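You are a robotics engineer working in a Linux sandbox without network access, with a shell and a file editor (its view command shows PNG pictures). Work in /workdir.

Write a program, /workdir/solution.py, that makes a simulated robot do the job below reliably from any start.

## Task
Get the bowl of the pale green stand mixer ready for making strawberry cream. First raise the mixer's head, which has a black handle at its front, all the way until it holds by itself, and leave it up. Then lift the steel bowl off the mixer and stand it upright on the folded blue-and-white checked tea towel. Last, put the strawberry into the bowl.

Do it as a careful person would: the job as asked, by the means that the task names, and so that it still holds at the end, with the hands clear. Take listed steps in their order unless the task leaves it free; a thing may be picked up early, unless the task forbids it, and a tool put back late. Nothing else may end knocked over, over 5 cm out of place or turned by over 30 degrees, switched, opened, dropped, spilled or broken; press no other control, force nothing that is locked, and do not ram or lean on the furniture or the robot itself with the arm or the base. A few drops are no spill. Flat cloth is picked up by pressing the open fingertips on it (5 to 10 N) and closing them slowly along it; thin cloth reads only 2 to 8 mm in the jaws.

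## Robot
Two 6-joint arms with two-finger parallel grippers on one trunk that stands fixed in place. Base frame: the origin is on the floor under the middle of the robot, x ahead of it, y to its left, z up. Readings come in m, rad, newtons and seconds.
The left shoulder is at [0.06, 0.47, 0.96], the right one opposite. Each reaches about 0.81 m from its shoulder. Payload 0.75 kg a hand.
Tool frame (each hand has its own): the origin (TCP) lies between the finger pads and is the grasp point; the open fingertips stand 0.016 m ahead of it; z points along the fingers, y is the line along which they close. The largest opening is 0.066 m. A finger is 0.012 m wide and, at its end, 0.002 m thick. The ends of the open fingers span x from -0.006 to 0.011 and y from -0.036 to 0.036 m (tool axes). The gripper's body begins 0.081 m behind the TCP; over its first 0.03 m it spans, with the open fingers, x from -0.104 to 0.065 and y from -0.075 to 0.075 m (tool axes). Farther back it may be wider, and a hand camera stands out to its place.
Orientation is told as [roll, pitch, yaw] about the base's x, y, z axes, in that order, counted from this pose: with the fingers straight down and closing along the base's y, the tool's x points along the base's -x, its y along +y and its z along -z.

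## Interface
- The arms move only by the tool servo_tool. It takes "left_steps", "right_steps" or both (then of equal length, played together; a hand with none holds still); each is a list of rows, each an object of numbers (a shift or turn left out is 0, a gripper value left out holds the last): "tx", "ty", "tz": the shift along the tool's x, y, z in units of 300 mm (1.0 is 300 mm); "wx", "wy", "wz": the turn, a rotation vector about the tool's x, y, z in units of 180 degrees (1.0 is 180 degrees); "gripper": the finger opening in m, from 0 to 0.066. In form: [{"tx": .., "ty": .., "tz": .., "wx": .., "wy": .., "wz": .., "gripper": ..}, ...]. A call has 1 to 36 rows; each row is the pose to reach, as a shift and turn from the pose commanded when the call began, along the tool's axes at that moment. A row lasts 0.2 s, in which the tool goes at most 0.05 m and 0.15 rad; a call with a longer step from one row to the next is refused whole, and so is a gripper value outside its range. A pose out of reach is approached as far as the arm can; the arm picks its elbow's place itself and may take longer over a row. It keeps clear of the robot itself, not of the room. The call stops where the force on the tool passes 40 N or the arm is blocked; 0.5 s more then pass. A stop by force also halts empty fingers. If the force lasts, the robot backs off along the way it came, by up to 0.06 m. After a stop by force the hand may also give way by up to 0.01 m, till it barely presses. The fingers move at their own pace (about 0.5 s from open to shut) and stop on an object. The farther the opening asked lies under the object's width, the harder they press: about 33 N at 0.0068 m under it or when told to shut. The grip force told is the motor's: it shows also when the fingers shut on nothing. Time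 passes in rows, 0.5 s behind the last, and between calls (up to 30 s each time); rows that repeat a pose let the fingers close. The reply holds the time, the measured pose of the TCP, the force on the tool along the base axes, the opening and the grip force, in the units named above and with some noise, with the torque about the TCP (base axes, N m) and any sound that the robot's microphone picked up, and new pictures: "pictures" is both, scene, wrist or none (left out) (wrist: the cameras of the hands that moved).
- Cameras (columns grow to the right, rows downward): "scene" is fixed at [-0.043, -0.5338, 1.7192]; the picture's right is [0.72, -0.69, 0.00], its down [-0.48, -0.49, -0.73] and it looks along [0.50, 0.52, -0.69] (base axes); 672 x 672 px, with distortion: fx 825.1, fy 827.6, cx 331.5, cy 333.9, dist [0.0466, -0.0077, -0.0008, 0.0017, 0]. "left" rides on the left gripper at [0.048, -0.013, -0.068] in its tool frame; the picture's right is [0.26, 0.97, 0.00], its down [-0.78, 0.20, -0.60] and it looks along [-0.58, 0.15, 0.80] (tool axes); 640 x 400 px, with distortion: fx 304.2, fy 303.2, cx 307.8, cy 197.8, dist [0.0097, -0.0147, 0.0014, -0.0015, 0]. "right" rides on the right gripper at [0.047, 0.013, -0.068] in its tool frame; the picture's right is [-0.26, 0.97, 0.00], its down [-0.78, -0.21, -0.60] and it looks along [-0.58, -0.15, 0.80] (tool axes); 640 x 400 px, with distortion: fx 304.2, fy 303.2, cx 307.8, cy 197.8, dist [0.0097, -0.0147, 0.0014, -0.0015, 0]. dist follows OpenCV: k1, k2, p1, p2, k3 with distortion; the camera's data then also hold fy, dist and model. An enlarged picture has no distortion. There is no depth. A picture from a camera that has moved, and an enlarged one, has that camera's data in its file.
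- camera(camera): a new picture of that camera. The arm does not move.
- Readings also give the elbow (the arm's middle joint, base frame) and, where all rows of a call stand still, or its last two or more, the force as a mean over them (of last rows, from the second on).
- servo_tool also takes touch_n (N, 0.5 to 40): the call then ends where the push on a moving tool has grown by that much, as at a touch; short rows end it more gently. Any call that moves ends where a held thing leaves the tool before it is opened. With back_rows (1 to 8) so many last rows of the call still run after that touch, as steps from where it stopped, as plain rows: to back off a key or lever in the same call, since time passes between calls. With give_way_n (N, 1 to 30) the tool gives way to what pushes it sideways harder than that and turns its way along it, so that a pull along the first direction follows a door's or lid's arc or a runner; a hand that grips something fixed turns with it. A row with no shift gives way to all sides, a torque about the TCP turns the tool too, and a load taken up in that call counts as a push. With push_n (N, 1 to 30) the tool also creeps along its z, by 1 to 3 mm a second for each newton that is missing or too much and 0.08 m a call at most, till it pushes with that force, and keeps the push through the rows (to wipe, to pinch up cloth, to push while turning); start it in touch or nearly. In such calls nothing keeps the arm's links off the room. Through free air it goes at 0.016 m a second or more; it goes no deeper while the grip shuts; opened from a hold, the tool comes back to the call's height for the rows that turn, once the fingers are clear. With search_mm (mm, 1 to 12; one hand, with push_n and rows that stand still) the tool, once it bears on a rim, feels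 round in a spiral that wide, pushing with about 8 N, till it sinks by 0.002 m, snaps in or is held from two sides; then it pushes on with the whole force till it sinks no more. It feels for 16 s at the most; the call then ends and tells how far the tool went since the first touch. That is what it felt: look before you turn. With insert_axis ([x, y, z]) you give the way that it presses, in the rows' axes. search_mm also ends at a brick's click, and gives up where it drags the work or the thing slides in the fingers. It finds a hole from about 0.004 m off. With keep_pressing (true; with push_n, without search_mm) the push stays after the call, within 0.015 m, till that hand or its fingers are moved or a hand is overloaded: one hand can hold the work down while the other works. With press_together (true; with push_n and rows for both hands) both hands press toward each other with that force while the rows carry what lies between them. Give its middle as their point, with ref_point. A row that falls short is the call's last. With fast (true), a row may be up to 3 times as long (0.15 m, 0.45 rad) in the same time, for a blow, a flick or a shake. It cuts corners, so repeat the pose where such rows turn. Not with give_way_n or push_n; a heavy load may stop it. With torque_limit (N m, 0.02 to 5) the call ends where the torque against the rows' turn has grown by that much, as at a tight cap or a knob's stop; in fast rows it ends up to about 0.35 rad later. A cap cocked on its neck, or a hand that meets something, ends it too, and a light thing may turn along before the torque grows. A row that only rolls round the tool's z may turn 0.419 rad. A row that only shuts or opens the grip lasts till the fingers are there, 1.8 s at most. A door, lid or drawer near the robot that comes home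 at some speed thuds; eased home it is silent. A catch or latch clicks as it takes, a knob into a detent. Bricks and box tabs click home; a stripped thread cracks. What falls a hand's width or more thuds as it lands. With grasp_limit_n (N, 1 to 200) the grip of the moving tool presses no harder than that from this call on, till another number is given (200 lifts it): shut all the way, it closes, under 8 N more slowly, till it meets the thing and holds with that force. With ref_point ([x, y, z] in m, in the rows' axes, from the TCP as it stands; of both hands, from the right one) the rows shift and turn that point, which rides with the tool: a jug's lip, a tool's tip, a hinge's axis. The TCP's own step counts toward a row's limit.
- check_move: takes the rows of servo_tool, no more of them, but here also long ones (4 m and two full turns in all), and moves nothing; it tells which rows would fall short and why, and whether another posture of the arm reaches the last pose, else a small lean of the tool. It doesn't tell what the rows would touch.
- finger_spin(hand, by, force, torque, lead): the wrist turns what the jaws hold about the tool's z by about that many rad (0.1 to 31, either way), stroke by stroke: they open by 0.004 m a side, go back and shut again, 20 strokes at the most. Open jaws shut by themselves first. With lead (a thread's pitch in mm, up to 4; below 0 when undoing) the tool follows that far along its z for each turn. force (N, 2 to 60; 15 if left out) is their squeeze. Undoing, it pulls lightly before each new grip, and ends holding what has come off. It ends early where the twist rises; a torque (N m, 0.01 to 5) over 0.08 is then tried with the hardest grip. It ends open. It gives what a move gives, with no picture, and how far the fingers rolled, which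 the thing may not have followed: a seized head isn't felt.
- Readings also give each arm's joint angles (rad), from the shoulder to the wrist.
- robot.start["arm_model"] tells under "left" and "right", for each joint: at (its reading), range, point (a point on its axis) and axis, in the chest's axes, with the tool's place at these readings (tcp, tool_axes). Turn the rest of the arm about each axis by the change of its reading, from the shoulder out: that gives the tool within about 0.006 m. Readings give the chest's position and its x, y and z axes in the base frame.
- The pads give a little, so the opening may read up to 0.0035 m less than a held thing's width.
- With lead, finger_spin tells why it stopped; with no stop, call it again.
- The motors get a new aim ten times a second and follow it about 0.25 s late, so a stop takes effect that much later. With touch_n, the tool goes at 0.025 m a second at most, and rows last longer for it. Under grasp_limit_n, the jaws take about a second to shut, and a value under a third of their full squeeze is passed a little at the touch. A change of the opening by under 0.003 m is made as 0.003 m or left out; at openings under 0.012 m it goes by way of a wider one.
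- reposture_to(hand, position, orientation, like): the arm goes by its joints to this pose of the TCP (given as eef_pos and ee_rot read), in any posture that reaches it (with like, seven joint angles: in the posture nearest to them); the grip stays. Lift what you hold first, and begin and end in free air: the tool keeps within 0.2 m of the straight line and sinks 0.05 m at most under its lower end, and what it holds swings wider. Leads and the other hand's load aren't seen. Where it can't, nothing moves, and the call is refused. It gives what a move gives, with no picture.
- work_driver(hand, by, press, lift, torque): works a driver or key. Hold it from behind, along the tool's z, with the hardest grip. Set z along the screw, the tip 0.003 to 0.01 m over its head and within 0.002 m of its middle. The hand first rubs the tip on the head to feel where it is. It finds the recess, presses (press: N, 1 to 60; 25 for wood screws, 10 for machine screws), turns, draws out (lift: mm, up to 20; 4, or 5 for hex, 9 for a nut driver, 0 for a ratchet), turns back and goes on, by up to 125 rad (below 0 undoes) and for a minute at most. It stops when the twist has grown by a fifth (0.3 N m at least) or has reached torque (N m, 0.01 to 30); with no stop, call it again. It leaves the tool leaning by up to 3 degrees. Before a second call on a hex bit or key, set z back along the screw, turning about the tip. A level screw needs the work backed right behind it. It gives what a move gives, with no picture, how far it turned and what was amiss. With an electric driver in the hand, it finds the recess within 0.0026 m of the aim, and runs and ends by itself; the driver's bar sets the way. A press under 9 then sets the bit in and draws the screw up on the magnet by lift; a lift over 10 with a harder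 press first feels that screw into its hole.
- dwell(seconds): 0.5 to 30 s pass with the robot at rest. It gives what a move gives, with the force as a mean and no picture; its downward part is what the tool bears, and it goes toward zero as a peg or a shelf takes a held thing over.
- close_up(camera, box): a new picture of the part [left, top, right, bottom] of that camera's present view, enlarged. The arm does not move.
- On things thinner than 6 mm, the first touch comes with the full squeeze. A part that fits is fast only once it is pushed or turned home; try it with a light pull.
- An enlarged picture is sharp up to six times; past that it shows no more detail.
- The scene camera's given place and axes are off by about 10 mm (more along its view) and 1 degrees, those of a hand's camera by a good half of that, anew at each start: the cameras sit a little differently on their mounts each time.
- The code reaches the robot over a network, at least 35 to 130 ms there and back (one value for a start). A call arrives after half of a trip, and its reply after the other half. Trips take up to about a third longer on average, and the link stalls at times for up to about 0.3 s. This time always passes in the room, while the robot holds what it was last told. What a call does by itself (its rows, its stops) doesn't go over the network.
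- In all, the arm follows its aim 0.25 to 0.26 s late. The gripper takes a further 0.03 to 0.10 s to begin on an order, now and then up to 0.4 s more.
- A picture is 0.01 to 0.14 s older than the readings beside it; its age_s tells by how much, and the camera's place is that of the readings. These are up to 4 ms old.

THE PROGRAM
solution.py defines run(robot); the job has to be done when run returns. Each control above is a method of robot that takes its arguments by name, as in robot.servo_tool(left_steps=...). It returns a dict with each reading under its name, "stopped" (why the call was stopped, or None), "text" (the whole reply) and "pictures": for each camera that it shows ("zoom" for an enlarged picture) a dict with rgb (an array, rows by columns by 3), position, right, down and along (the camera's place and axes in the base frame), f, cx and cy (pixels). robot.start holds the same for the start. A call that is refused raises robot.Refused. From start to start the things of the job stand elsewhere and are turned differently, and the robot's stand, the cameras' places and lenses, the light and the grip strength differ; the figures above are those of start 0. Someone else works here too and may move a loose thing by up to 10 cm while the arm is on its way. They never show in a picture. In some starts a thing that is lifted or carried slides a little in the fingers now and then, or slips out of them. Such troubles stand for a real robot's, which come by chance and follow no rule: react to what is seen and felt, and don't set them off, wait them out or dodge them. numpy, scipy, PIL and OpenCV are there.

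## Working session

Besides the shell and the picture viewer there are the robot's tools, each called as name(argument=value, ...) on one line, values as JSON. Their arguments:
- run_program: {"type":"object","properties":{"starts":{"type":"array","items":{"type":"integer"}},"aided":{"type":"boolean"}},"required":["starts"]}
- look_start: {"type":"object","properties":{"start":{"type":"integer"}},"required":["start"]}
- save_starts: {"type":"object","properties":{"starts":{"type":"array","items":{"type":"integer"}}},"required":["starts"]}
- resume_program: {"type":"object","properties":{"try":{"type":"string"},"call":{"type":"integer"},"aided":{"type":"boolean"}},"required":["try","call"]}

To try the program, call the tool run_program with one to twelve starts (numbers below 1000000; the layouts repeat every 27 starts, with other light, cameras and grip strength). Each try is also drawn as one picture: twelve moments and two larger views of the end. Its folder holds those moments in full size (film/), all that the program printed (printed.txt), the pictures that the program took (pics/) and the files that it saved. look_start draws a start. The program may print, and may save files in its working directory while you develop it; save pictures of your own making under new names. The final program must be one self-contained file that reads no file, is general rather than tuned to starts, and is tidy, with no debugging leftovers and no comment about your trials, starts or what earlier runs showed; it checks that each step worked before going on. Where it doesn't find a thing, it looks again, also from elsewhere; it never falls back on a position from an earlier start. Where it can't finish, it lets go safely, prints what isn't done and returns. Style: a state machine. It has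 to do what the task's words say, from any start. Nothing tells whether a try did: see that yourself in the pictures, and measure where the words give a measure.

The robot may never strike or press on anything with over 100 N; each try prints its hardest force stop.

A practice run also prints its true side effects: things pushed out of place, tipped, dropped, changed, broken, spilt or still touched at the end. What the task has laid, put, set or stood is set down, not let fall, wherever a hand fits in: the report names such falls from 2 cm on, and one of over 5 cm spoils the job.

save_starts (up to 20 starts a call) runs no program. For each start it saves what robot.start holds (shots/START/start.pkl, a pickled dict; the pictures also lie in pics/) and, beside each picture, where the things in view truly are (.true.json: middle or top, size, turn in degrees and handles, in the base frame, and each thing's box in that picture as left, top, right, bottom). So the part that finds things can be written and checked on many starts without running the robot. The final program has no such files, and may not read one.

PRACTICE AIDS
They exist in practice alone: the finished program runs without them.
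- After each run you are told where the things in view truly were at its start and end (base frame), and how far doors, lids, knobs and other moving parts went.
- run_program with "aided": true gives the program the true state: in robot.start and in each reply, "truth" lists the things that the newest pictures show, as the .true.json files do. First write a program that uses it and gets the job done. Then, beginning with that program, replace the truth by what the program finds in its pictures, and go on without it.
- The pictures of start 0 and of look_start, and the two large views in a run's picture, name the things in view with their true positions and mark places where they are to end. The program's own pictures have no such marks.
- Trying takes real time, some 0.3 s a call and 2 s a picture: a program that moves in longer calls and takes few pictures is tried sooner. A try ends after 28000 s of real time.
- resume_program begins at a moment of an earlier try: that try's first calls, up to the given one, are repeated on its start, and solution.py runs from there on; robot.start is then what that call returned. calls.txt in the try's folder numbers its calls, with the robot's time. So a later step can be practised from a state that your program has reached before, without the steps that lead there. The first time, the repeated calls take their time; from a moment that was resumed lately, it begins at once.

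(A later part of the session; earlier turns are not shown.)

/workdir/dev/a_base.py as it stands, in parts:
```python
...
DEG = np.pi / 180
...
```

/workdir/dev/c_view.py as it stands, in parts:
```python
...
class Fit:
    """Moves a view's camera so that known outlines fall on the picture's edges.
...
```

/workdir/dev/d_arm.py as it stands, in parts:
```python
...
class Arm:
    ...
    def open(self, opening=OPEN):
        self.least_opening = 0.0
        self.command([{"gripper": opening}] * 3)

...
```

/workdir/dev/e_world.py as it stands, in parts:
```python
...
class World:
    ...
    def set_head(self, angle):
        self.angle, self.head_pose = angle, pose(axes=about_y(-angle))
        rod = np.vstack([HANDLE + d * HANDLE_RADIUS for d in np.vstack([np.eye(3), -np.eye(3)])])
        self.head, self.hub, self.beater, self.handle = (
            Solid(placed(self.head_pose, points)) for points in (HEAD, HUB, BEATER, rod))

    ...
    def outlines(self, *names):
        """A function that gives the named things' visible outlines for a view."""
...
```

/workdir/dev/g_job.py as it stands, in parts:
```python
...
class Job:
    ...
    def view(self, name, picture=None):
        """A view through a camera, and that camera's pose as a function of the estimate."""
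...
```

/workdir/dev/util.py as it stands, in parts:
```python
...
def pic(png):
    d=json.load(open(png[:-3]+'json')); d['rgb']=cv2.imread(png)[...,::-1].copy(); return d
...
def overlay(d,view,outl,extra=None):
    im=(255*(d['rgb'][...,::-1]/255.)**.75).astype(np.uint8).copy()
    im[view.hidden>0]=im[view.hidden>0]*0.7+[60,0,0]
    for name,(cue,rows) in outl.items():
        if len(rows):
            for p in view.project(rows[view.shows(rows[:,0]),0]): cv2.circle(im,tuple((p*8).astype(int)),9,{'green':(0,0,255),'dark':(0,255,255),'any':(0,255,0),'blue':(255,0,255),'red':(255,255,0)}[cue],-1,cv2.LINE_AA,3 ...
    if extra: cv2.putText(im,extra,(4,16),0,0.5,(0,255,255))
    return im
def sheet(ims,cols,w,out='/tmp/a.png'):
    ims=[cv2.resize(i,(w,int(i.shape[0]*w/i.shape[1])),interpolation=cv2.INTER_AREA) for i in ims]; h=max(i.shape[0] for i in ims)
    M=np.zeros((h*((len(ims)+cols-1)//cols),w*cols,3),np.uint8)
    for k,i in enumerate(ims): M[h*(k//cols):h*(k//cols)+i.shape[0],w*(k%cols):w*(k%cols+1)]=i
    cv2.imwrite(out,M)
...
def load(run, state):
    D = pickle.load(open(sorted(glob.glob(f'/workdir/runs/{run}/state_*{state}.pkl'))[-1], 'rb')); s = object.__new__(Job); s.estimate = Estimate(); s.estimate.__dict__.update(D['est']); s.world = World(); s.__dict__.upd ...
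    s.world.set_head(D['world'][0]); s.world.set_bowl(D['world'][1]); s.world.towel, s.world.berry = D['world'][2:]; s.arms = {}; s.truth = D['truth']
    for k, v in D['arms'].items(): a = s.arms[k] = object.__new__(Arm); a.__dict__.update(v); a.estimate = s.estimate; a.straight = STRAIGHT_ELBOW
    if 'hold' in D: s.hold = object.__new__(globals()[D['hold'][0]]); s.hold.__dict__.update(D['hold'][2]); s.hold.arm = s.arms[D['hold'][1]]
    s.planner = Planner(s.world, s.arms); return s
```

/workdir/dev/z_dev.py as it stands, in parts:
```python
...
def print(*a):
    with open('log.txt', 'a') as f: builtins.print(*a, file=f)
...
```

View /workdir/runs/050_start68/film.png

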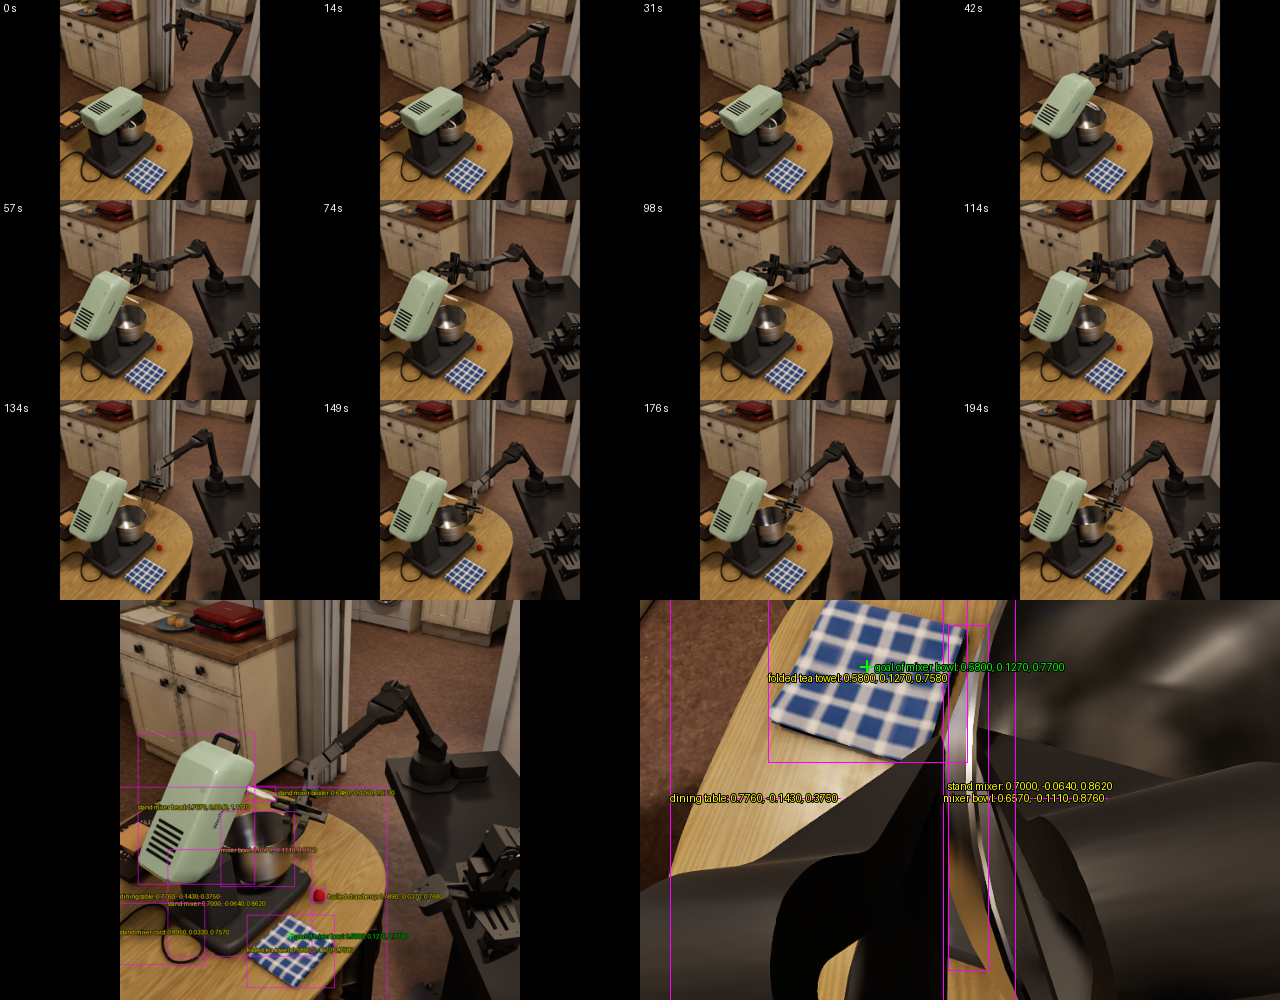

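```bash
cd /workdir; for s in 69 74 70 72 73 84 87; do echo "-- $s"; grep -A3 -m1 '^\* rim_grip' runs/048_start$s/log.txt | head -1;  grep -A3 -m1 '^== carry_bowl' runs/048_start$s/log.txt | cut -c1-210 | tail -3; done; echo; sed -n '/== raise_head/,/let go/p' runs/048_start68/log.txt | cut -c1-140 | grep '#' | tail -12
```

```text
-- 69
* rim_grip right 30 -50 1 0 [ 105 -219  -66] 15
   #55 t=170 r rows=28 F=[1.9, 1.4, -0.3] w=0.0081 g=33.5 ['stopped in row 19: FORCE'] p [279  69 -65] q [ 0.54  0.66  1.32 -0.89  0.57 -1.69]
   #56 t=173 r rows=22 F=[0.5, -0.8, -0.2] w=0.0083 g=32.8 ['stopped in row 17: FORCE'] p [278  66 -65] q [ 0.54  0.66  1.33 -0.9   0.56 -1.67]
   #57 t=177 r rows=22 F=[4.4, 2.1, 0.9] w=0.0084 g=32.5 ['stopped in row 18: FORCE'] p [280  66 -66] q [ 0.54  0.65  1.34 -0.91  0.55 -1.65]
-- 74
* rim_grip right 285 50 -1 0 [ 107 -215  -66] 30
   #96 t=244 r rows=23 F=[-4.0, -1.7, 0.3] w=0.0094 g=33.6 ['stopped in row 21: FORCE'] p [ 214 -100  -59] q [0.66 0.66 1.28 0.3  0.34 2.47]
   #97 t=248 r rows=16 F=[2.5, 1.9, -18.4] w=0.0094 g=33.0 p [215 -98 -46] q [0.66 0.64 1.29 0.23 0.32 2.51]
   #98 t=249 r rows=3 F=[10.5, 8.3, -16.5] w=0.0094 g=32.7 p [213 -98 -42] q [0.66 0.63 1.28 0.23 0.32 2.51]
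-- 70
* rim_grip right 300 50 -1 0 [  91 -220  -66] 15
   #41 t=80 r rows=8 F=[16.9, 10.9, -11.4] w=0.0099 g=33.2 p [239 -90 -39] q [ 0.65  0.42  1.67 -2.08 -0.33 -1.6 ]
* moved head 50.0 bowl [ 207   -2 -105] tilt 8 yaw -1 foot 0.781 towel [  86 -220 -224] strawberry [ 279 -177 -214] nominal [208.   0. -19.] load [  0. -19.  -9.  10.   9. -39.]
   #42 t=82 r rows=10 F=[-10.9, -11.3, -0.5] w=0.0096 g=32.2 p [ 236 -175  -35] q [ 0.81  0.42  1.65 -2.16 -0.29 -1.5 ]
-- 72
* rim_grip right 300 50 -1 0 [  89 -217  -66] 15
   #44 t=99 r rows=8 F=[20.9, 10.4, -10.8] w=0.0096 g=23.9 p [236 -87 -39] q [ 0.52  0.47  1.59 -2.07 -0.44 -1.7 ]
* moved head 50.0 bowl [ 203   -8 -107] tilt 8 yaw 1 foot 0.781 towel [  86 -220 -224] strawberry [ 334 -204 -214] nominal [204.   3. -18.] load [  1. -21.  -6.  11.   7. -24.]
   #45 t=102 r rows=8 F=[16.7, 11.1, -11.7] w=0.0096 g=24.1 p [ 233 -172  -36] q [ 0.67  0.44  1.63 -2.04 -0.39 -1.69]
-- 73
* rim_grip right 300 50 -1 0 [  90 -219  -66] 15
   #51 t=93 r rows=8 F=[19.2, 11.4, -11.8] w=0.0085 g=29.1 p [237 -90 -42] q [0.63 0.44 1.65 1.07 0.34 1.53]
* moved head 49.0 bowl [ 200   -6 -107] tilt 7 yaw 1 foot 0.782 towel [  86 -220 -224] strawberry [ 443 -212 -214] nominal [206.   0. -23.] load [ -4. -25.  -9.   6.  -2. -40.]
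   #52 t=96 r rows=9 F=[-11.4, -11.0, -0.8] w=0.0085 g=29.2 p [ 234 -172  -33] q [0.78 0.43 1.64 1.04 0.3  1.58]
-- 84
* rim_grip right 300 50 -1 0 [  82 -219  -66] 15
   #42 t=80 r rows=8 F=[17.9, 10.8, -11.2] w=0.0094 g=32.6 p [234 -90 -37] q [ 0.63  0.43  1.64 -2.09 -0.35 -1.6 ]
* moved head 49.4 bowl [ 199   -7 -106] tilt 9 yaw 0 foot 0.778 towel [  86 -220 -224] strawberry [ 354 -120 -214] nominal [203.   0. -18.] load [ -2. -24.   2.  13.   7. -42.]
   #43 t=83 r rows=10 F=[-10.6, -11.6, -0.9] w=0.009 g=32.6 p [ 233 -174  -36] q [ 0.79  0.43  1.64 -2.15 -0.31 -1.52]
-- 87
* rim_grip right 300 50 -1 0 [  84 -220  -66] 15
   #42 t=86 r rows=8 F=[20.4, 10.1, -12.0] w=0.0085 g=32.8 p [238 -91 -41] q [ 0.53  0.44  1.64 -2.05 -0.43 -1.7 ]
* moved head 50.0 bowl [ 202   -8 -107] tilt 8 yaw 1 foot 0.78 towel [  86 -220 -224] strawberry [ 260 -207 -214] nominal [207.  -1. -22.] load [ -1. -24.  -7.   9.   3. -42.]
   #43 t=88 r rows=8 F=[12.8, 9.0, -13.9] w=0.0076 g=33.1 p [ 236 -175  -38] q [ 0.69  0.42  1.67 -2.03 -0.38 -1.7 ]

   #21 t=38 r rows=7 F=[-19.3, -10.2, -11.3] w=0.0107 g=32.9 p [268  -5 165] q [ 0.54  0.28  1.51  0.12 -0.07 -1.72]
   #22 t=40 r rows=10 F=[-18.7, -12.2, -10.9] w=0.0107 g=32.6 p [252  -5 188] q [ 0.55  0.32  1.43  0.03 -0.13 -1.61]
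   #23 t=42 r rows=6 F=[-21.8, -12.0, -10.7] w=0.0107 g=33.0 p [233  -4 206] q [ 0.55  0.39  1.33  0.01 -0.19 -1.56]
   #24 t=44 r rows=6 F=[-21.8, -14.3, -12.3] w=0.0107 g=32.7 p [213  -5 225] q [ 0.56  0.46  1.2   0.06 -0.23 -1.59]
   #25 t=49 r rows=25 F=[0.1, -2.5, -1.4] w=0.0107 g=32.6 p [191  -4 239] q [ 0.57  0.56  1.05  0.06 -0.27 -1.57]
   #26 t=57 r rows=36 F=[2.4, 3.4, 0.8] w=0.0107 g=33.0 p [182  -4 245] q [ 0.57  0.61  0.97  0.03 -0.27 -1.52]
   #27 t=65 r rows=36 F=[-2.8, -1.8, -0.1] w=0.0107 g=32.9 p [173  -3 252] q [ 0.57  0.66  0.88  0.04 -0.26 -1.54]
   #28 t=66 r rows=2 F=[4.6, 2.4, 1.5] w=0.0107 g=33.3 p [173  -2 252] q [ 0.57  0.67  0.88  0.05 -0.27 -1.54]
   #29 t=74 r rows=36 F=[6.2, 4.6, 3.5] w=0.0107 g=32.7 p [165  -3 256] q [ 0.58  0.7   0.77  0.04 -0.16 -1.54]
   #30 t=75 r rows=5 F=[2.3, 0.2, 1.5] w=0.0107 g=33.3 p [163  -3 256] q [ 0.58  0.73  0.77  0.05 -0.27 -1.54]
   #31 t=83 r rows=36 F=[3.9, -0.8, 2.2] w=0.0105 g=33.2 p [156  -2 261] q [ 0.58  0.77  0.64  0.11 -0.1  -1.6 ]
   #32 t=88 r rows=23 F=[5.2, 3.5, 3.2] w=0.0105 g=32.9 p [155  -2 262] q [ 0.58  0.81  0.63  0.06 -0.25 -1.55]
```

```bash
cd /workdir; for d in runs/0{38,39,40,41,42,43,44,45,46,47}_start*; do s=${d##*start}; m=$((s%27)); case $m in 11|14|15|17|20|22|24|26) echo "-- $d $(grep -m1 '^\* rim_grip' $d/log.txt)"; grep -B1 -A4 -m1 '^== carry_bowl' $d/log.txt | grep -v '^==' | cut -c1-190;; esac; done 2>/dev/null | head -120
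```

```text
-- runs/038_start41 * rim_grip right 285 60 -1 0 [  90 -219  -66] 30
   #54 t=157 r rows=3 F=[-6.4, -3.3, 6.4] w=0.008 g=32.9 p [211 -97 -60] q [ 0.62  0.67  1.38 -1.74 -0.27 -1.65]
   #55 t=164 r rows=29 F=[10.8, 6.9, -9.9] w=0.0104 g=33.1 p [210 -93 -55] q [ 0.64  0.66  1.41 -1.65 -0.15 -1.9 ]
   #56 t=166 r rows=6 F=[20.7, 13.3, -28.0] w=0.0109 g=33.5 p [209 -93 -53] q [ 0.65  0.65  1.4  -1.79 -0.15 -1.78]
   #57 t=169 r rows=14 F=[13.9, 10.0, -11.8] w=0.0105 g=33.3 p [211 -98 -55] q [ 0.65  0.65  1.41 -1.7  -0.15 -1.87]
   #58 t=170 r rows=5 F=[18.5, 14.3, -24.7] w=0.0107 g=32.8 p [210 -94 -51] q [ 0.65  0.65  1.41 -1.68 -0.15 -1.87]
-- runs/038_start42 * rim_grip right 285 60 -1 0 [  91 -217  -66] 30
   #53 t=158 r rows=3 F=[-11.8, -8.7, 6.2] w=0.0082 g=32.7 p [ 211 -100  -57] q [0.64 0.66 1.39 1.41 0.26 1.48]
   #54 t=165 r rows=29 F=[8.6, 3.8, -8.3] w=0.0106 g=32.8 p [211 -93 -53] q [0.66 0.65 1.41 1.47 0.14 1.26]
   #55 t=167 r rows=6 F=[16.9, 12.4, -23.2] w=0.0108 g=33.1 p [211 -95 -51] q [0.67 0.65 1.4  1.39 0.14 1.34]
   #56 t=170 r rows=14 F=[12.2, 8.3, -10.9] w=0.0109 g=32.8 p [211 -97 -50] q [0.67 0.64 1.41 1.46 0.14 1.26]
   #57 t=172 r rows=5 F=[10.4, 9.6, -21.8] w=0.011 g=32.9 p [211 -95 -48] q [0.66 0.64 1.41 1.41 0.15 1.3 ]
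-- runs/038_start44 * rim_grip right 285 60 -1 0 [  89 -221  -66] 30
   #54 t=157 r rows=3 F=[-11.8, -9.5, 4.2] w=0.0089 g=27.8 p [209 -97 -57] q [ 0.61  0.67  1.38 -1.77 -0.26 -1.62]
   #55 t=163 r rows=29 F=[7.7, 4.3, -7.4] w=0.0116 g=27.6 p [208 -95 -47] q [ 0.64  0.64  1.42 -1.65 -0.14 -1.9 ]
   #56 t=165 r rows=6 F=[11.8, 10.0, -21.9] w=0.0116 g=28.1 p [208 -97 -47] q [ 0.64  0.64  1.41 -1.76 -0.13 -1.8 ]
   #57 t=168 r rows=12 F=[12.1, 8.4, -8.7] w=0.0116 g=27.9 p [209 -97 -46] q [ 0.64  0.64  1.42 -1.62 -0.14 -1.96]
   #58 t=170 r rows=6 F=[14.1, 8.7, -18.8] w=0.0119 g=27.7 p [208 -95 -38] q [ 0.64  0.63  1.41 -1.69 -0.15 -1.87]
-- runs/038_start47 * rim_grip right 285 60 -1 0 [  89 -218  -66] 30
   #56 t=165 r rows=3 F=[-13.2, -10.9, 5.1] w=0.0084 g=23.8 p [211 -98 -57] q [ 0.61  0.66  1.4  -1.73 -0.26 -1.67]
   #57 t=172 r rows=28 F=[2.6, 1.2, -4.9] w=0.012 g=24.5 p [211 -97 -42] q [ 0.64  0.62  1.42 -1.7  -0.14 -1.87]
   #58 t=174 r rows=6 F=[12.3, 9.4, -20.0] w=0.012 g=24.2 p [210 -93 -40] q [ 0.64  0.62  1.42 -1.7  -0.14 -1.86]
   #59 t=176 r rows=10 F=[10.7, 8.1, -6.4] w=0.012 g=23.9 p [211 -94 -39] q [ 0.64  0.62  1.42 -1.65 -0.15 -1.92]
* moved head 49.8 bowl [ 205   -6 -114] tilt 7 yaw -1 foot 0.776 towel [  86 -220 -224] strawberry [ 429 -153 -214] nominal [205.   2. -23.] load [ -2. -39.  -2.  39.  11. -55.]
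-- runs/038_start49 * rim_grip right 285 60 -1 0 [  92 -217  -66] 30
   #55 t=166 r rows=3 F=[-11.4, -8.5, 5.7] w=0.0084 g=32.7 p [211 -97 -57] q [ 0.6   0.67  1.37 -1.8  -0.27 -1.59]
   #56 t=173 r rows=29 F=[11.6, 8.5, -9.6] w=0.0103 g=32.7 p [211 -99 -55] q [ 0.64  0.65  1.4  -1.69 -0.15 -1.87]
   #57 t=174 r rows=6 F=[21.6, 14.5, -25.5] w=0.0106 g=33.8 p [211 -92 -54] q [ 0.63  0.65  1.4  -1.77 -0.15 -1.79]
   #58 t=176 r rows=4 F=[16.0, 12.7, -26.0] w=0.011 g=33.1 p [210 -95 -52] q [ 0.63  0.65  1.39 -1.82 -0.15 -1.75]
   #59 t=179 r rows=14 F=[10.8, 6.8, -9.7] w=0.011 g=33.2 p [211 -96 -51] q [ 0.63  0.65  1.4  -1.7  -0.14 -1.87]
-- runs/038_start51 
-- runs/039_start41 
-- runs/040_start41 * rim_grip right 285 50 -1 0 [ 104 -217  -66] 30
   #54 t=154 r rows=3 F=[-7.7, -5.9, 3.2] w=0.0068 g=33.4 p [214 -97 -65] q [ 0.63  0.68  1.28 -2.54 -0.37 -0.87]
   #55 t=158 r rows=19 F=[15.6, 10.3, -25.7] w=0.0088 g=32.6 p [211 -92 -60] q [ 0.66  0.68  1.27 -2.86 -0.32 -0.68]
   #56 t=159 r rows=3 F=[6.7, 6.9, -16.8] w=0.0092 g=33.4 p [204 -93 -48] q [ 0.66  0.68  1.25 -2.85 -0.31 -0.7 ]
   #57 t=160 r rows=2 F=[10.8, 9.3, -15.1] w=0.0092 g=32.7 p [204 -93 -47] q [ 0.66  0.68  1.25 -2.84 -0.31 -0.71]
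   #58 t=161 r rows=2 F=[5.1, 4.8, -16.6] w=0.0092 g=32.9 p [203 -92 -45] q [ 0.66  0.68  1.24 -2.87 -0.31 -0.68]
-- runs/040_start44 * rim_grip right 300 50 -1 0 [ 104 -218  -66] 15
   #54 t=150 r rows=3 F=[-9.6, -5.0, 3.7] w=0.0083 g=28.0 p [238 -94 -63] q [0.54 0.65 1.34 0.94 0.57 1.74]
   #55 t=155 r rows=23 F=[11.8, 6.1, -2.7] w=0.0083 g=28.1 p [237 -89 -50] q [0.56 0.61 1.39 0.93 0.46 1.64]
   #56 t=157 r rows=6 F=[16.7, 10.3, -21.7] w=0.0083 g=27.9 p [238 -91 -49] q [0.56 0.61 1.38 0.91 0.47 1.65]
   #57 t=158 r rows=2 F=[7.6, 3.9, -17.9] w=0.0083 g=28.1 p [234 -89 -42] q [0.56 0.6  1.37 0.9  0.46 1.65]
* moved head 49.8 bowl [ 194   -2 -106] tilt 7 yaw 2 foot 0.783 towel [  86 -220 -224] strawberry [ 372 -157 -214] nominal [203.   1. -21.] load [  2. -36. -10.  -7.  -8. -14.]
-- runs/040_start49 * rim_grip right 285 50 -1 0 [ 106 -215  -66] 30
   #52 t=149 r rows=3 F=[-15.1, -11.1, 2.0] w=0.0072 g=32.8 p [214 -98 -62] q [ 0.62  0.68  1.27 -2.58 -0.38 -0.83]
   #53 t=154 r rows=23 F=[18.2, 11.8, -7.6] w=0.0091 g=32.8 p [212 -95 -62] q [ 0.65  0.67  1.28 -2.84 -0.31 -0.7 ]
   #54 t=156 r rows=5 F=[10.4, 6.6, -20.0] w=0.0103 g=32.9 p [205 -94 -47] q [ 0.65  0.67  1.24 -2.86 -0.33 -0.68]
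   #55 t=157 r rows=2 F=[14.0, 10.6, -14.6] w=0.0103 g=33.2 p [203 -93 -44] q [ 0.65  0.67  1.24 -2.86 -0.31 -0.68]
   #56 t=158 r rows=2 F=[16.9, 14.5, -15.3] w=0.0103 g=32.9 p [203 -94 -43] q [ 0.65  0.67  1.24 -2.85 -0.31 -0.69]
-- runs/040_start51 * rim_grip right 285 50 -1 0 [ 107 -216  -66] 30
   #55 t=151 r rows=3 F=[-10.6, -6.4, 4.2] w=0.0087 g=33.0 p [213 -99 -64] q [ 0.63  0.69  1.26 -2.58 -0.37 -0.83]
   #56 t=157 r rows=24 F=[16.3, 9.5, -7.5] w=0.0101 g=32.5 p [213 -99 -63] q [ 0.67  0.68  1.28 -2.9  -0.31 -0.63]
   #57 t=158 r rows=5 F=[9.6, 8.0, -15.0] w=0.0108 g=32.7 p [205 -92 -44] q [ 0.66  0.68  1.24 -2.86 -0.31 -0.68]
   #58 t=160 r rows=6 F=[7.0, 2.3, 0.4] w=0.0104 g=32.9 p [205 -97 -46] q [ 0.67  0.68  1.25 -2.9  -0.29 -0.65]
   #59 t=162 r rows=3 F=[-1.3, 1.3, -1.7] w=0.0099 g=33.1 p [207 -99 -50] q [ 0.67  0.68  1.25 -2.88 -0.31 -0.67]
-- runs/046_start65 
-- runs/047_start65 * rim_grip right 285 50 -1 0 [ 115 -215  -66] 30
   #77 t=225 r rows=3 F=[-18.3, -13.4, 0.5] w=0.0087 g=27.6 p [210 -97 -62] q [ 0.63  0.72  1.19 -2.65 -0.41 -0.75]
   #78 t=230 r rows=24 F=[-9.0, -7.1, -0.4] w=0.0099 g=27.8 ['stopped in row 19: FORCE'] p [212 -96 -62] q [ 0.65  0.71  1.21 -2.84 -0.36 -0.65]
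   #79 t=231 r rows=22 F=[-8.6, -5.9, -1.4] w=0.0099 g=27.8 ['stopped in row 6: FORCE'] p [213 -96 -61] q [ 0.65  0.71  1.21 -2.86 -0.37 -0.63]
   #80 t=233 r rows=17 F=[-9.6, -5.6, -1.0] w=0.0099 g=28.1 ['stopped in row 6: FORCE'] p [213 -96 -61] q [ 0.65  0.7   1.21 -2.86 -0.37 -0.62]
   #81 t=235 r rows=17 F=[-9.9, -6.8, -0.8] w=0.0099 g=28.0 ['stopped in row 7: FORCE'] p [215 -97 -62] q [ 0.66  0.7   1.22 -2.87 -0.37 -0.62]
```

```bash
cd /workdir; sed -n '/== release_berry/,$p' runs/048_start70/log.txt | cut -c1-170 | head -60
```

```text
== release_berry call 112 cpu 37 head 50.0 bowl [  91 -216 -140] tilt 0 yaw 23 foot 0.767 towel [  86 -220 -224] strawberry [  74 -190 -175]
* let go head 50.0 bowl [  91 -216 -140] tilt 0 yaw 23 foot 0.767 towel [  86 -220 -224] strawberry [  74 -190 -175]
   #113 t=254 l rows=3 F=[-3.7, 3.3, 4.3] w=0.0461 g=0.0 p [  76 -192 -174] q [-0.71  0.8   1.24  0.33  0.76 -0.77]
   #114 t=258 l rows=19 F=[9.9, -9.1, -3.9] w=0.0461 g=0.1 p [ 104 -227  -35] q [-0.76  0.5   1.28  0.28  1.03 -0.73]
   #115 t=259 l rows=3 F=[9.8, -9.9, -2.6] w=0.0659 g=0.0 p [ 104 -227  -34] q [-0.76  0.5   1.28  0.28  1.03 -0.72]
== check_berry call 115 cpu 37 head 50.0 bowl [  91 -216 -140] tilt 0 yaw 23 foot 0.767 towel [  86 -220 -224] strawberry [  80 -197 -191]
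   #116 t=266 l rows=31 F=[2.7, -1.7, -6.5] w=0.0659 g=0.1 p [ 104 -246   31] q [-0.78  0.39  1.26  0.32  1.15  2.44]
  look#117 left True head:0/0 handle:0/0 foot:8/8 rim:39/48 shift [0.3 0.8 0.6] [ 0.3 -0.1 -0.1] |z| 0.7 mixer err [ 3.  1. -1. -1.]
* find_berry [  80 -201 -188]
   #118 t=273 l rows=32 F=[13.3, -0.9, 8.9] w=0.0659 g=0.0 p [  -8 -607  175] q [-0.   -0.34  1.6  -0.01  1.87  0.07]
== check_head call 118 cpu 38 head 50.0 bowl [  91 -216 -140] tilt 0 yaw 23 foot 0.767 towel [  86 -220 -224] strawberry [  80 -197 -191]
  look#119 scene True rim:86/90 foot:9/14 shift [ 0.3  0.1 -0. ] [-0. -0.  0.] |z| 0.2 mixer err [ 3.  1. -1. -1.]
* find_head 38.6
== grasp_handle call 119 cpu 38 head 50.0 bowl [  91 -216 -140] tilt 0 yaw 23 foot 0.767 towel [  86 -220 -224] strawberry [  80 -197 -191]
   #120 t=278 r rows=15 F=[-14.2, -3.8, -9.8] w=0.0659 g=0.1 p [375  17 271] q [ 0.17 -0.03  1.37  1.01  1.14  0.92]
  look#121 right True head:18/105 handle:0/37 foot:21/36 rim:60/62 shift [ 1.1  0.4 -1. ] [ 0.2 -0.2  0.2] |z| 1.0 mixer err [ 4.  2. -1. -1.]
   #122 t=286 r rows=34 F=[12.4, 9.8, 3.6] w=0.0659 g=0.0 p [299 -23 228] q [ 0.61 -0.04  1.84  0.02 -0.3  -1.58]
  look#123 right False head:15/63 handle:1/39 foot:0/0 rim:5/17 shift [0. 0. 0.] [0. 0. 0.] |z| 0.7 mixer err [ 4.  2. -1. -1.]
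   #124 t=288 r rows=5 F=[-10.7, -9.5, -5.3] w=0.0659 g=0.1 p [251 -16 234] q [ 0.61  0.11  1.64  0.   -0.26 -1.55]
  look#125 right False head:7/43 handle:6/40 foot:0/0 rim:1/6 shift [0. 0. 0.] [0. 0. 0.] |z| 2.9 mixer err [ 4.  2. -1. -1.]
   #126 t=289 r rows=3 F=[-10.0, -10.1, -4.5] w=0.04 g=0.1 p [251 -16 235] q [ 0.61  0.11  1.64  0.01 -0.26 -1.56]
   #127 t=290 r rows=3 F=[-10.8, -11.3, -5.6] w=0.04 g=0.0 p [237 -13 234] q [ 0.61  0.16  1.57  0.01 -0.25 -1.57]
   #128 t=292 r rows=5 F=[-14.8, -9.4, -6.8] w=0.04 g=0.1 p [208  -9 238] q [ 0.61  0.25  1.43 -0.   -0.19 -1.55]
   #129 t=293 r rows=3 F=[-11.0, -9.3, -4.3] w=0.0 g=25.8 p [208  -9 240] q [ 0.61  0.25  1.43 -0.   -0.19 -1.55]
Trouble: the fingers missed the handle.
== recover call 129 cpu 40 head 50.0 bowl [  91 -216 -140] tilt 0 yaw 23 foot 0.767 towel [  86 -220 -224] strawberry [  80 -197 -191]
* let go head 50.0 bowl [  91 -216 -140] tilt 0 yaw 23 foot 0.767 towel [  86 -220 -224] strawberry [  80 -197 -191]
   #130 t=295 r rows=3 F=[-11.0, -10.4, -5.0] w=0.024 g=0.1 p [208  -9 239] q [ 0.61  0.25  1.43 -0.   -0.19 -1.56]
   #131 t=298 r rows=13 F=[12.7, 10.2, 1.7] w=0.024 g=0.0 p [297 -26 251] q [ 0.62 -0.05  1.78 -0.01 -0.24 -1.55]
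   #132 t=299 r rows=3 F=[12.3, 8.6, 1.7] w=0.0659 g=0.0 p [298 -25 250] q [ 0.62 -0.05  1.78  0.01 -0.24 -1.56]
== check_head call 132 cpu 40 head 50.0 bowl [  91 -216 -140] tilt 0 yaw 23 foot 0.767 towel [  86 -220 -224] strawberry [  80 -197 -191]
  look#133 scene True rim:19/19 foot:18/27 shift [-0.   0.4 -0. ] [-0.   0.   0.1] |z| 0.3 mixer err [ 4.  2. -1. -2.]
* find_head 49.8
== check_bowl call 133 cpu 40 head 50.0 bowl [  91 -216 -140] tilt 0 yaw 23 foot 0.767 towel [  86 -220 -224] strawberry [  80 -197 -191]
  look#134 scene True head:178/184 handle:36/40 foot:18/27 shift [ 0.2 -0.6 -0.5] [-0.   0.  -0.1] |z| 0.3 mixer err [ 4.  2. -1. -1.]
* fit_bowl None
* fit_bowl None
* fit_bowl None
* find_fallen_bowl None
   #135 t=303 r rows=26 F=[2.2, 2.6, -8.0] w=0.0659 g=0.0 ["right hand out of reach, approached as far as the arm can: row 3 (row 3: the arm can't take that pose from thi
* skip_to None
   #137 t=308 r rows=20 F=[0.1, 1.4, -9.1] w=0.0659 g=0.0 p [656  53 179] q [-0.02 -0.33  1.57  0.05  1.91  0.04]
  look#138 scene True head:204/231 handle:36/40 foot:9/14 shift [ 0.4 -0.3 -0.1] [ 0.  0. -0.] |z| 0.2 mixer err [ 4.  2. -1. -0.]
* fit_bowl mid [  92 -216 -141] foot [  92 -217 -216] tilt 0.6
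* find_towel None
== finish call 138 cpu 42 head 50.0 bowl [  91 -216 -140] tilt 0 yaw 23 foot 0.767 towel [  86 -220 -224] strawberry [  80 -197 -191]
== report call 138 cpu 42 head 50.0 bowl [  91 -216 -140] tilt 0 yaw 23 foot 0.767 towel [  86 -220 -224] strawberry [  80 -197 -191]
Done.
```

```bash
cd /workdir; sed -n '1,/== grasp_bowl/p' runs/048_start74/log.txt | grep -v '^from' | cut -c1-150 | sed -E 's/ g=[0-9.]+//; s/ bowl \[.*//' | head -130
```

```text
== find_mixer call 0 cpu 1 head -0.0
* find_towel (array([  84, -219]), 0)
* find_berry [ 423 -155 -215]
== grasp_handle call 0 cpu 4 head -0.0
   #1 t=7 r rows=12 F=[-18.1, -3.0, -5.3] w=0.066 p [430  19 122] q [0.09 0.19 1.45 0.98 1.2  0.17]
  look#2 right True head:97/124 handle:22/40 foot:8/18 rim:56/60 shift [-21.2   1.8  14.4] [-0.5 -0.1  0.9] |z| 2.0 mixer err [ 0.  8.  1. -0.]
   #3 t=14 r rows=29 F=[15.4, 9.3, 3.2] w=0.066 p [386 -28  96] q [ 0.53 -0.03  1.86 -0.02  0.27 -1.69]
  look#4 right True head:133/136 handle:28/40 foot:0/6 rim:32/34 shift [ 0.6  3.5 -8.2] [ 0.1 -2.3 -0.6] |z| 1.9 mixer err [-3.  5. -3.  8.]
   #5 t=16 r rows=6 F=[-14.5, -8.5, -1.5] w=0.066 p [351 -17  81] q [ 0.51  0.09  1.8   0.1   0.21 -1.81]
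   #6 t=17 r rows=2 F=[-13.7, -8.6, -2.3] w=0.066 p [348 -18  79] q [ 0.51  0.1   1.79  0.08  0.2  -1.79]
  look#7 right True head:51/56 handle:27/40 foot:0/5 rim:21/22 shift [-0.1 -0.1 -0.4] [ 0.  -0.1  0. ] |z| 0.2 mixer err [-3.  5. -3.  8.]
   #8 t=19 r rows=3 F=[-11.4, -7.5, -0.9] w=0.0401 p [347 -19  79] q [ 0.51  0.1   1.79  0.08  0.2  -1.79]
   #9 t=20 r rows=3 F=[-13.1, -9.2, -1.7] w=0.0401 p [337 -14  72] q [ 0.51  0.15  1.76  0.05  0.19 -1.76]
   #10 t=21 r rows=5 F=[-15.5, -9.5, -0.8] w=0.0401 p [310  -7  56] q [ 0.51  0.25  1.66  0.06  0.18 -1.78]
   #11 t=23 r rows=3 F=[-12.7, -7.7, -0.9] w=0.0108 p [309  -7  58] q [ 0.51  0.25  1.66  0.07  0.18 -1.79]
== raise_head call 11 cpu 5 head 0.0
   #12 t=25 r rows=7 F=[-5.6, -5.2, -11.2] w=0.0108 p [309  -7  58] q [ 0.52  0.25  1.66 -0.02  0.18 -1.69]
   #13 t=26 r rows=3 F=[-12.9, -6.8, -16.6] w=0.0108 p [308  -7  60] q [ 0.52  0.25  1.66  0.05  0.18 -1.76]
   #14 t=27 r rows=4 F=[-2.9, -4.3, -12.5] w=0.0108 p [308  -7  61] q [ 0.52  0.25  1.65 -0.02  0.18 -1.69]
   #15 t=28 r rows=3 F=[-5.4, -2.5, -14.1] w=0.0108 p [308  -7  63] q [ 0.52  0.25  1.65 -0.05  0.18 -1.65]
   #16 t=30 r rows=4 F=[-6.3, -3.1, -16.4] w=0.0108 p [307  -7  67] q [ 0.52  0.24  1.65 -0.    0.18 -1.71]
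   #17 t=31 r rows=3 F=[-4.0, -2.1, -20.3] w=0.0108 p [305  -7  75] q [ 0.52  0.24  1.65  0.02  0.15 -1.71]
   #18 t=32 r rows=4 F=[-0.1, 0.2, -16.4] w=0.0108 p [301  -6  92] q [ 0.52  0.23  1.63 -0.05  0.12 -1.64]
   #19 t=34 r rows=6 F=[-2.7, -2.0, -14.9] w=0.0108 p [293  -5 116] q [ 0.52  0.23  1.61 -0.    0.07 -1.66]
   #20 t=36 r rows=8 F=[-22.2, -12.1, -10.2] w=0.0108 p [281  -6 142] q [ 0.53  0.24  1.56  0.04 -0.   -1.67]
   #21 t=38 r rows=6 F=[-20.2, -12.7, -9.1] w=0.0108 p [267  -6 166] q [ 0.54  0.27  1.51  0.06 -0.06 -1.66]
   #22 t=40 r rows=7 F=[-21.9, -13.8, -10.1] w=0.0108 p [251  -6 188] q [ 0.54  0.31  1.43  0.01 -0.12 -1.59]
   #23 t=42 r rows=6 F=[-22.6, -13.8, -11.3] w=0.0108 p [233  -6 207] q [ 0.55  0.37  1.33  0.04 -0.18 -1.59]
   #24 t=44 r rows=6 F=[-22.9, -16.5, -12.1] w=0.0108 p [213  -7 227] q [ 0.56  0.45  1.2   0.06 -0.22 -1.58]
   #25 t=45 r rows=4 F=[-26.2, -16.1, -11.6] w=0.0108 p [203  -6 233] q [ 0.56  0.49  1.14  0.02 -0.24 -1.54]
   #26 t=50 r rows=18 F=[0.1, 1.2, 1.8] w=0.0108 p [194  -5 241] q [ 0.56  0.54  1.07  0.04 -0.25 -1.55]
   #27 t=57 r rows=35 F=[-1.0, 0.2, 2.6] w=0.0106 p [184  -4 246] q [ 0.56  0.59  0.98  0.03 -0.26 -1.54]
   #28 t=65 r rows=36 F=[-1.7, -1.0, 1.8] w=0.0086 p [174  -5 252] q [ 0.57  0.65  0.89  0.03 -0.26 -1.53]
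   #29 t=66 r rows=1 F=[-2.7, -1.9, 1.9] w=0.0084 p [174  -5 252] q [ 0.57  0.65  0.89  0.03 -0.27 -1.53]
   #30 t=69 r rows=27 F=[14.0, 6.0, 6.4] w=0.0082 ['stopped in row 13: FORCE'] p [170  -5 253] q [ 0.57  0.65  0.82  0.07 -0.09 -1.57]
   #31 t=70 r rows=2 F=[21.3, 14.4, 4.3] w=0.0082 p [170  -5 253] q [ 0.57  0.65  0.82  0.05 -0.09 -1.55]
   #32 t=71 r rows=3 F=[31.7, 15.9, 7.1] w=0.0182 p [171  -3 255] q [ 0.57  0.65  0.82  0.11 -0.1  -1.61]
   #33 t=73 r rows=30 F=[0.5, -0.2, -2.1] w=0.019 ['stopped in row 7: FORCE'] p [172  -4 258] q [ 0.57  0.64  0.82  0.14 -0.1  -1.64]
   #34 t=75 r rows=31 F=[1.3, 0.9, -0.4] w=0.019 ['stopped in row 7: FORCE'] p [172  -4 258] q [ 0.57  0.64  0.82  0.15 -0.1  -1.63]
   #35 t=77 r rows=31 F=[3.3, 0.0, -0.8] w=0.0187 ['stopped in row 6: FORCE'] p [173  -3 258] q [ 0.57  0.64  0.83  0.15 -0.11 -1.64]
   #36 t=79 r rows=31 F=[2.2, -0.5, -0.8] w=0.019 ['stopped in row 8: FORCE'] p [173  -4 259] q [ 0.57  0.64  0.83  0.14 -0.11 -1.61]
   #37 t=81 r rows=31 F=[-2.3, -2.2, -1.6] w=0.019 ['stopped in row 9: FORCE'] p [173  -5 259] q [ 0.57  0.64  0.83  0.16 -0.12 -1.64]
   #38 t=83 r rows=32 F=[1.3, -0.7, -0.3] w=0.019 ['stopped in row 6: FORCE'] p [173  -4 259] q [ 0.57  0.64  0.83  0.17 -0.12 -1.64]
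   #39 t=86 r rows=32 F=[-10.7, -4.4, -4.8] w=0.0185 ['stopped in row 12: FORCE'] p [173  -5 257] q [ 0.57  0.64  0.84  0.17 -0.13 -1.66]
   #40 t=88 r rows=32 F=[2.5, 1.5, 1.1] w=0.0187 ['stopped in row 8: FORCE'] p [173  -5 258] q [ 0.57  0.64  0.84  0.18 -0.12 -1.67]
Trouble: the right arm was stopped.
== recover call 40 cpu 6 head 46.1
* let go head 46.1
   #41 t=89 r rows=3 F=[13.9, 7.4, 6.7] w=0.0238 p [173  -6 258] q [ 0.57  0.64  0.84  0.17 -0.13 -1.66]
   #42 t=97 r rows=36 F=[18.4, 10.9, 5.1] w=0.024 p [185  -4 257] q [ 0.56  0.6   0.96  0.04 -0.29 -1.54]
   #43 t=105 r rows=36 F=[25.0, 16.0, 5.2] w=0.0238 p [208  -8 260] q [ 0.56  0.5   1.13  0.05 -0.36 -1.55]
   #44 t=107 r rows=9 F=[19.6, 13.2, 3.9] w=0.0238 p [263 -22 261] q [ 0.57  0.29  1.45  0.04 -0.48 -1.54]
   #45 t=108 r rows=3 F=[18.2, 12.2, 0.6] w=0.066 p [264 -22 263] q [ 0.56  0.29  1.45  0.03 -0.48 -1.54]
== check_head call 45 cpu 6 head 46.1
  look#46 scene True rim:73/81 foot:25/28 shift [-0.5 -0.5  0.2] [-0.  -0.1  0.1] |z| 0.3 mixer err [-3.  5. -3.  7.]
* find_head 45.0
== grasp_handle call 46 cpu 6 head 46.1
   #47 t=112 r rows=13 F=[1.5, -0.8, -10.8] w=0.066 p [362 -15 294] q [ 0.55  0.02  1.25 -0.2   0.7  -2.33]
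  look#48 right True head:71/127 handle:35/40 foot:8/16 rim:21/47 shift [ 0.4  0.8 -2.8] [ 0.1 -0.3 -0. ] |z| 1.4 mixer err [-4.  5. -1.  7.]
   #49 t=116 r rows=14 F=[3.9, 1.7, 8.2] w=0.066 p [265 -30 236] q [ 0.58  0.3   1.53  0.01 -0.58 -1.51]
  look#50 right True head:12/30 handle:28/30 foot:0/0 rim:0/0 shift [ 0.2 -1.8  1. ] [0.  0.2 0.4] |z| 0.8 mixer err [-4.  5. -0.  6.]
   #51 t=118 r rows=6 F=[-21.5, -12.3, -5.6] w=0.066 p [222 -15 246] q [ 0.57  0.44  1.26  0.01 -0.45 -1.51]
  look#52 right True head:6/23 handle:31/37 foot:0/0 rim:0/0 shift [0.6 0.1 0. ] [ 0.   0.1 -0. ] |z| 0.4 mixer err [-3.  5. -0.  6.]
   #53 t=120 r rows=3 F=[-9.8, -5.8, -0.5] w=0.0401 p [223 -14 246] q [ 0.56  0.44  1.26  0.   -0.45 -1.51]
   #54 t=121 r rows=3 F=[-20.6, -13.5, -7.7] w=0.0401 p [209 -14 248] q [ 0.57  0.49  1.17  0.01 -0.4  -1.51]
   #55 t=129 r rows=36 F=[-13.8, -8.7, -10.9] w=0.0401 p [196 -13 292] q [ 0.57  0.55  0.94 -0.   -0.26 -1.5 ]
   #56 t=133 r rows=20 F=[2.6, 1.3, 12.8] w=0.0389 p [187 -11 278] q [ 0.57  0.6   0.92  0.02 -0.3  -1.52]
   #57 t=134 r rows=3 F=[-7.4, -3.4, 9.9] w=0.0377 p [187 -11 278] q [ 0.57  0.6   0.92 -0.01 -0.29 -1.48]
   #58 t=136 r rows=3 F=[5.3, 3.9, 16.8] w=0.0374 p [187 -11 278] q [ 0.57  0.6   0.92  0.02 -0.29 -1.52]
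   #59 t=137 r rows=3 F=[1.0, 3.0, 17.0] w=0.0374 p [187 -11 277] q [ 0.57  0.6   0.92  0.02 -0.28 -1.52]
   #60 t=138 r rows=3 F=[-0.2, 1.5, 12.0] w=0.0 p [181 -10 259] q [ 0.57  0.61  0.92  0.02 -0.27 -1.52]
Trouble: the fingers missed the handle.
== recover call 60 cpu 7 head 47.6
* let go head 47.6
   #61 t=140 r rows=3 F=[-3.7, -1.5, 2.5] w=0.0233 ["right hand out of reach, approached as far as the arm can: row 1 (row 1: the arm can't take
   #62 t=148 r rows=36 F=[13.7, 8.8, 2.0] w=0.024 p [191  -6 239] q [ 0.56  0.58  1.07 -0.03 -0.42 -1.47]
   #63 t=154 r rows=28 F=[20.9, 13.3, 2.1] w=0.024 p [264 -22 228] q [ 0.56  0.31  1.53 -0.03 -0.6  -1.48]
   #64 t=156 r rows=4 F=[0.7, -1.4, -10.0] w=0.024 p [281 -29 274] q [ 0.57  0.25  1.52  0.   -0.61 -1.49]
   #65 t=157 r rows=3 F=[6.9, 4.2, -5.3] w=0.066 p [281 -28 276] q [ 0.57  0.25  1.51  0.   -0.6  -1.5 ]
== check_head call 65 cpu 8 head 47.6
  look#66 scene True rim:71/79 foot:25/28 shift [-0.4 -0.1  0.2] [-0. -0.  0.] |z| 0.2 mixer err [-3.  5. -0.  6.]
* find_head 46.4
== grasp_handle call 66 cpu 8 head 47.6
* skip_to None
   #68 t=162 r rows=14 F=[-0.4, 0.5, -9.0] w=0.066 p [352 -16 287] q [ 0.56  0.05  1.21 -0.19  0.72 -2.33]
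  look#69 right True head:79/141 handle:37/40 foot:11/15 rim:36/45 shift [-0.1  0.1 -1.7] [-0.1  0.1  0. ] |z| 1.0 mixer err [-4.  5.  1.  5.]
   #70 t=166 r rows=14 F=[1.9, 0.6, 6.7] w=0.066 p [258 -27 241] q [ 0.57  0.32  1.48 -0.01 -0.56 -1.5 ]
  look#71 right True head:13/27 handle:29/31 foot:0/0 rim:0/0 shift [ 0.5 -0.5  1.1] [0.  0.2 0.1] |z| 0.6 mixer err [-4.  5.  2.  5.]
   #72 t=168 r rows=6 F=[-20.6, -14.7, -6.3] w=0.066 p [215 -17 251] q [ 0.57  0.46  1.21  0.02 -0.42 -1.52]
  look#73 right True head:7/22 handle:31/36 foot:0/0 rim:0/0 shift [ 0.5  0.3 -0.2] [ 0.  0. -0.] |z| 0.3 mixer err [-3.  5.  2.  5.]
   #74 t=169 r rows=3 F=[-13.9, -9.0, -2.8] w=0.0401 p [215 -18 250] q [ 0.57  0.47  1.2   0.01 -0.42 -1.51]
   #75 t=172 r rows=12 F=[3.7, 3.1, 7.6] w=0.0401 p [201 -16 253] q [ 0.57  0.53  1.11 -0.   -0.39 -1.49]
   #76 t=180 r rows=36 F=[-1.0, -1.9, -1.5] w=0.0401 p [190 -11 277] q [ 0.57  0.58  0.94  0.   -0.26 -1.51]
   #77 t=187 r rows=33 F=[5.8, 3.0, 7.9] w=0.0401 p [175  -7 263] q [ 0.57  0.66  0.84  0.02 -0.25 -1.52]
   #78 t=189 r rows=3 F=[1.2, 1.4, 5.0] w=0.0098 p [172  -8 257] q [ 0.57  0.66  0.85 -0.01 -0.26 -1.48]
== raise_head call 78 cpu 9 head 50.0
   #79 t=192 r rows=36 F=[-1.5, -1.4, 1.0] w=0.0094 ['stopped in row 12: FORCE'] p [170  -8 260] q [ 0.57  0.66  0.79 -0.05 -0.09 -1.45]
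   #80 t=195 r rows=36 F=[-4.3, -2.1, 1.0] w=0.0 ['stopped in row 10: the held thing left the tool']
Trouble: the right hand lost its hold.
== recover call 80 cpu 9 head 50.0
* let go head 50.0
   #81 t=196 r rows=3 F=[0.3, -0.1, 2.5] w=0.024 p [174  -6 266] q [ 0.57  0.64  0.77 -0.13 -0.02 -1.37]
   #82 t=204 r rows=36 F=[5.2, 3.7, -6.9] w=0.0242 p [186 -11 282] q [ 0.57  0.59  0.87 -0.03 -0.18 -1.47]
   #83 t=212 r rows=36 F=[10.6, 5.8, -1.6] w=0.0242 p [198 -13 278] q [ 0.57  0.53  0.98 -0.01 -0.21 -1.49]
   #84 t=216 r rows=21 F=[20.0, 12.8, 4.3] w=0.0242 p [261 -29 271] q [ 0.57  0.3   1.42 -0.02 -0.5  -1.48]
   #85 t=218 r rows=3 F=[18.0, 12.5, 1.6] w=0.066 p [262 -30 273] q [ 0.57  0.29  1.42 -0.02 -0.5  -1.48]
== check_head call 85 cpu 9 head 50.0
  look#86 scene True rim:75/82 foot:26/28 shift [-0.2 -0.   0.2] [-0. -0.  0.] |z| 0.2 mixer err [-3.  5.  2.  5.]
* find_head 48.7
== check_bowl call 86 cpu 10 head 50.0
  look#87 scene True head:53/80 handle:39/40 foot:27/28 shift [ 3.9 -3.8 -1.4] [0.2 0.2 0. ] |z| 1.1 mixer err [-1.  3.  2.  3.]
* find_towel (array([  84, -219]), 0)
  look#88 scene True head:52/80 handle:39/40 foot:27/28 shift [ 0.2 -0.9 -0.7] [ 0.1  0.  -0.1] |z| 0.5 mixer err [-1.  3.  2.  3.]
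* fit_bowl mid [ 206   -2 -117] foot [ 206   -2 -192] tilt 0.2
* find_towel (array([  84, -219]), 0)
== grasp_bowl call 88 cpu 10 head 50.0
```

```bash
cd /workdir/dev; ls ../runs/048_start70/pics | tail -22 | tr '\n' ' '; grep -n camera ../runs/048_start70/calls.txt | tail -9; cat > t18.py <<'EOF'
from util import *
run='048_start70'
calls=[int(l.split()[0]) for l in open(f'../runs/{run}/calls.txt') if 'camera' in l]
pngs=[p for p in sorted(glob.glob(f'../runs/{run}/pics/*.png')) if '/000_' not in p]
m=dict(zip(calls,pngs)); s=load(run,'118_check_head'); s.hold=None; d=pic(m[119]); view,_=s.view('scene',d); ims=[]
for angle in np.arange(0, 55, 10) * DEG:
    trial = copy.copy(s.world); trial.set_head(angle)
    fit = Fit(view, trial.outlines("head", "handle"), np.diag([0.002, 0.002, 0.002, 0.01, 0.06, 0.01]), np.zeros(3))
    print(round(angle/DEG), round((angle+fit.x[4])/DEG,1), fit.found, fit.tried, fit.z.round(1))
    if angle>35*DEG: ims.append(overlay(d,fit.view,fit.outlines(fit.view)))
sheet(ims,2,600)
EOF
python t18.py
```

```text
122_left.json 122_left.png 124_left.json 124_left.png 134_left.json 134_left.png 142_left.json 142_left.png 145_scene.json 145_scene.png 147_right.json 147_right.png 149_right.json 149_right.png 151_right.json 151_right.png 160_scene.json 160_scene.png 161_scene.json 161_scene.png 165_scene.json 165_scene.png 110:110 248.0 s camera
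117:117 266.2 s camera
119:119 273.4 s camera
121:121 278.0 s camera
123:123 286.0 s camera
125:125 287.7 s camera
133:133 299.4 s camera
134:134 300.0 s camera
138:138 308.6 s camera
0 -0.6 {'head': 19, 'handle': 0} {'head': 133, 'handle': 9} [ 0.  -0.2  0.   0.1 -0.2 -0.3]
10 5.7 {'head': 21, 'handle': 6} {'head': 140, 'handle': 40} [-0.1  0.   0.1  0.  -1.2  0.1]
20 30.0 {'head': 42, 'handle': 15} {'head': 158, 'handle': 40} [ 0.2  0.  -0.3 -0.   2.9 -0. ]
30 38.6 {'head': 205, 'handle': 0} {'head': 232, 'handle': 40} [ 0.7  0.3 -1.   0.1  2.5  0.2]
40 49.8 {'head': 138, 'handle': 36} {'head': 167, 'handle': 40} [ 0.1 -0.  -0.2 -0.   2.9  0. ]
50 49.9 {'head': 138, 'handle': 36} {'head': 167, 'handle': 40} [ 0.  -0.   0.1 -0.  -0.   0. ]
```

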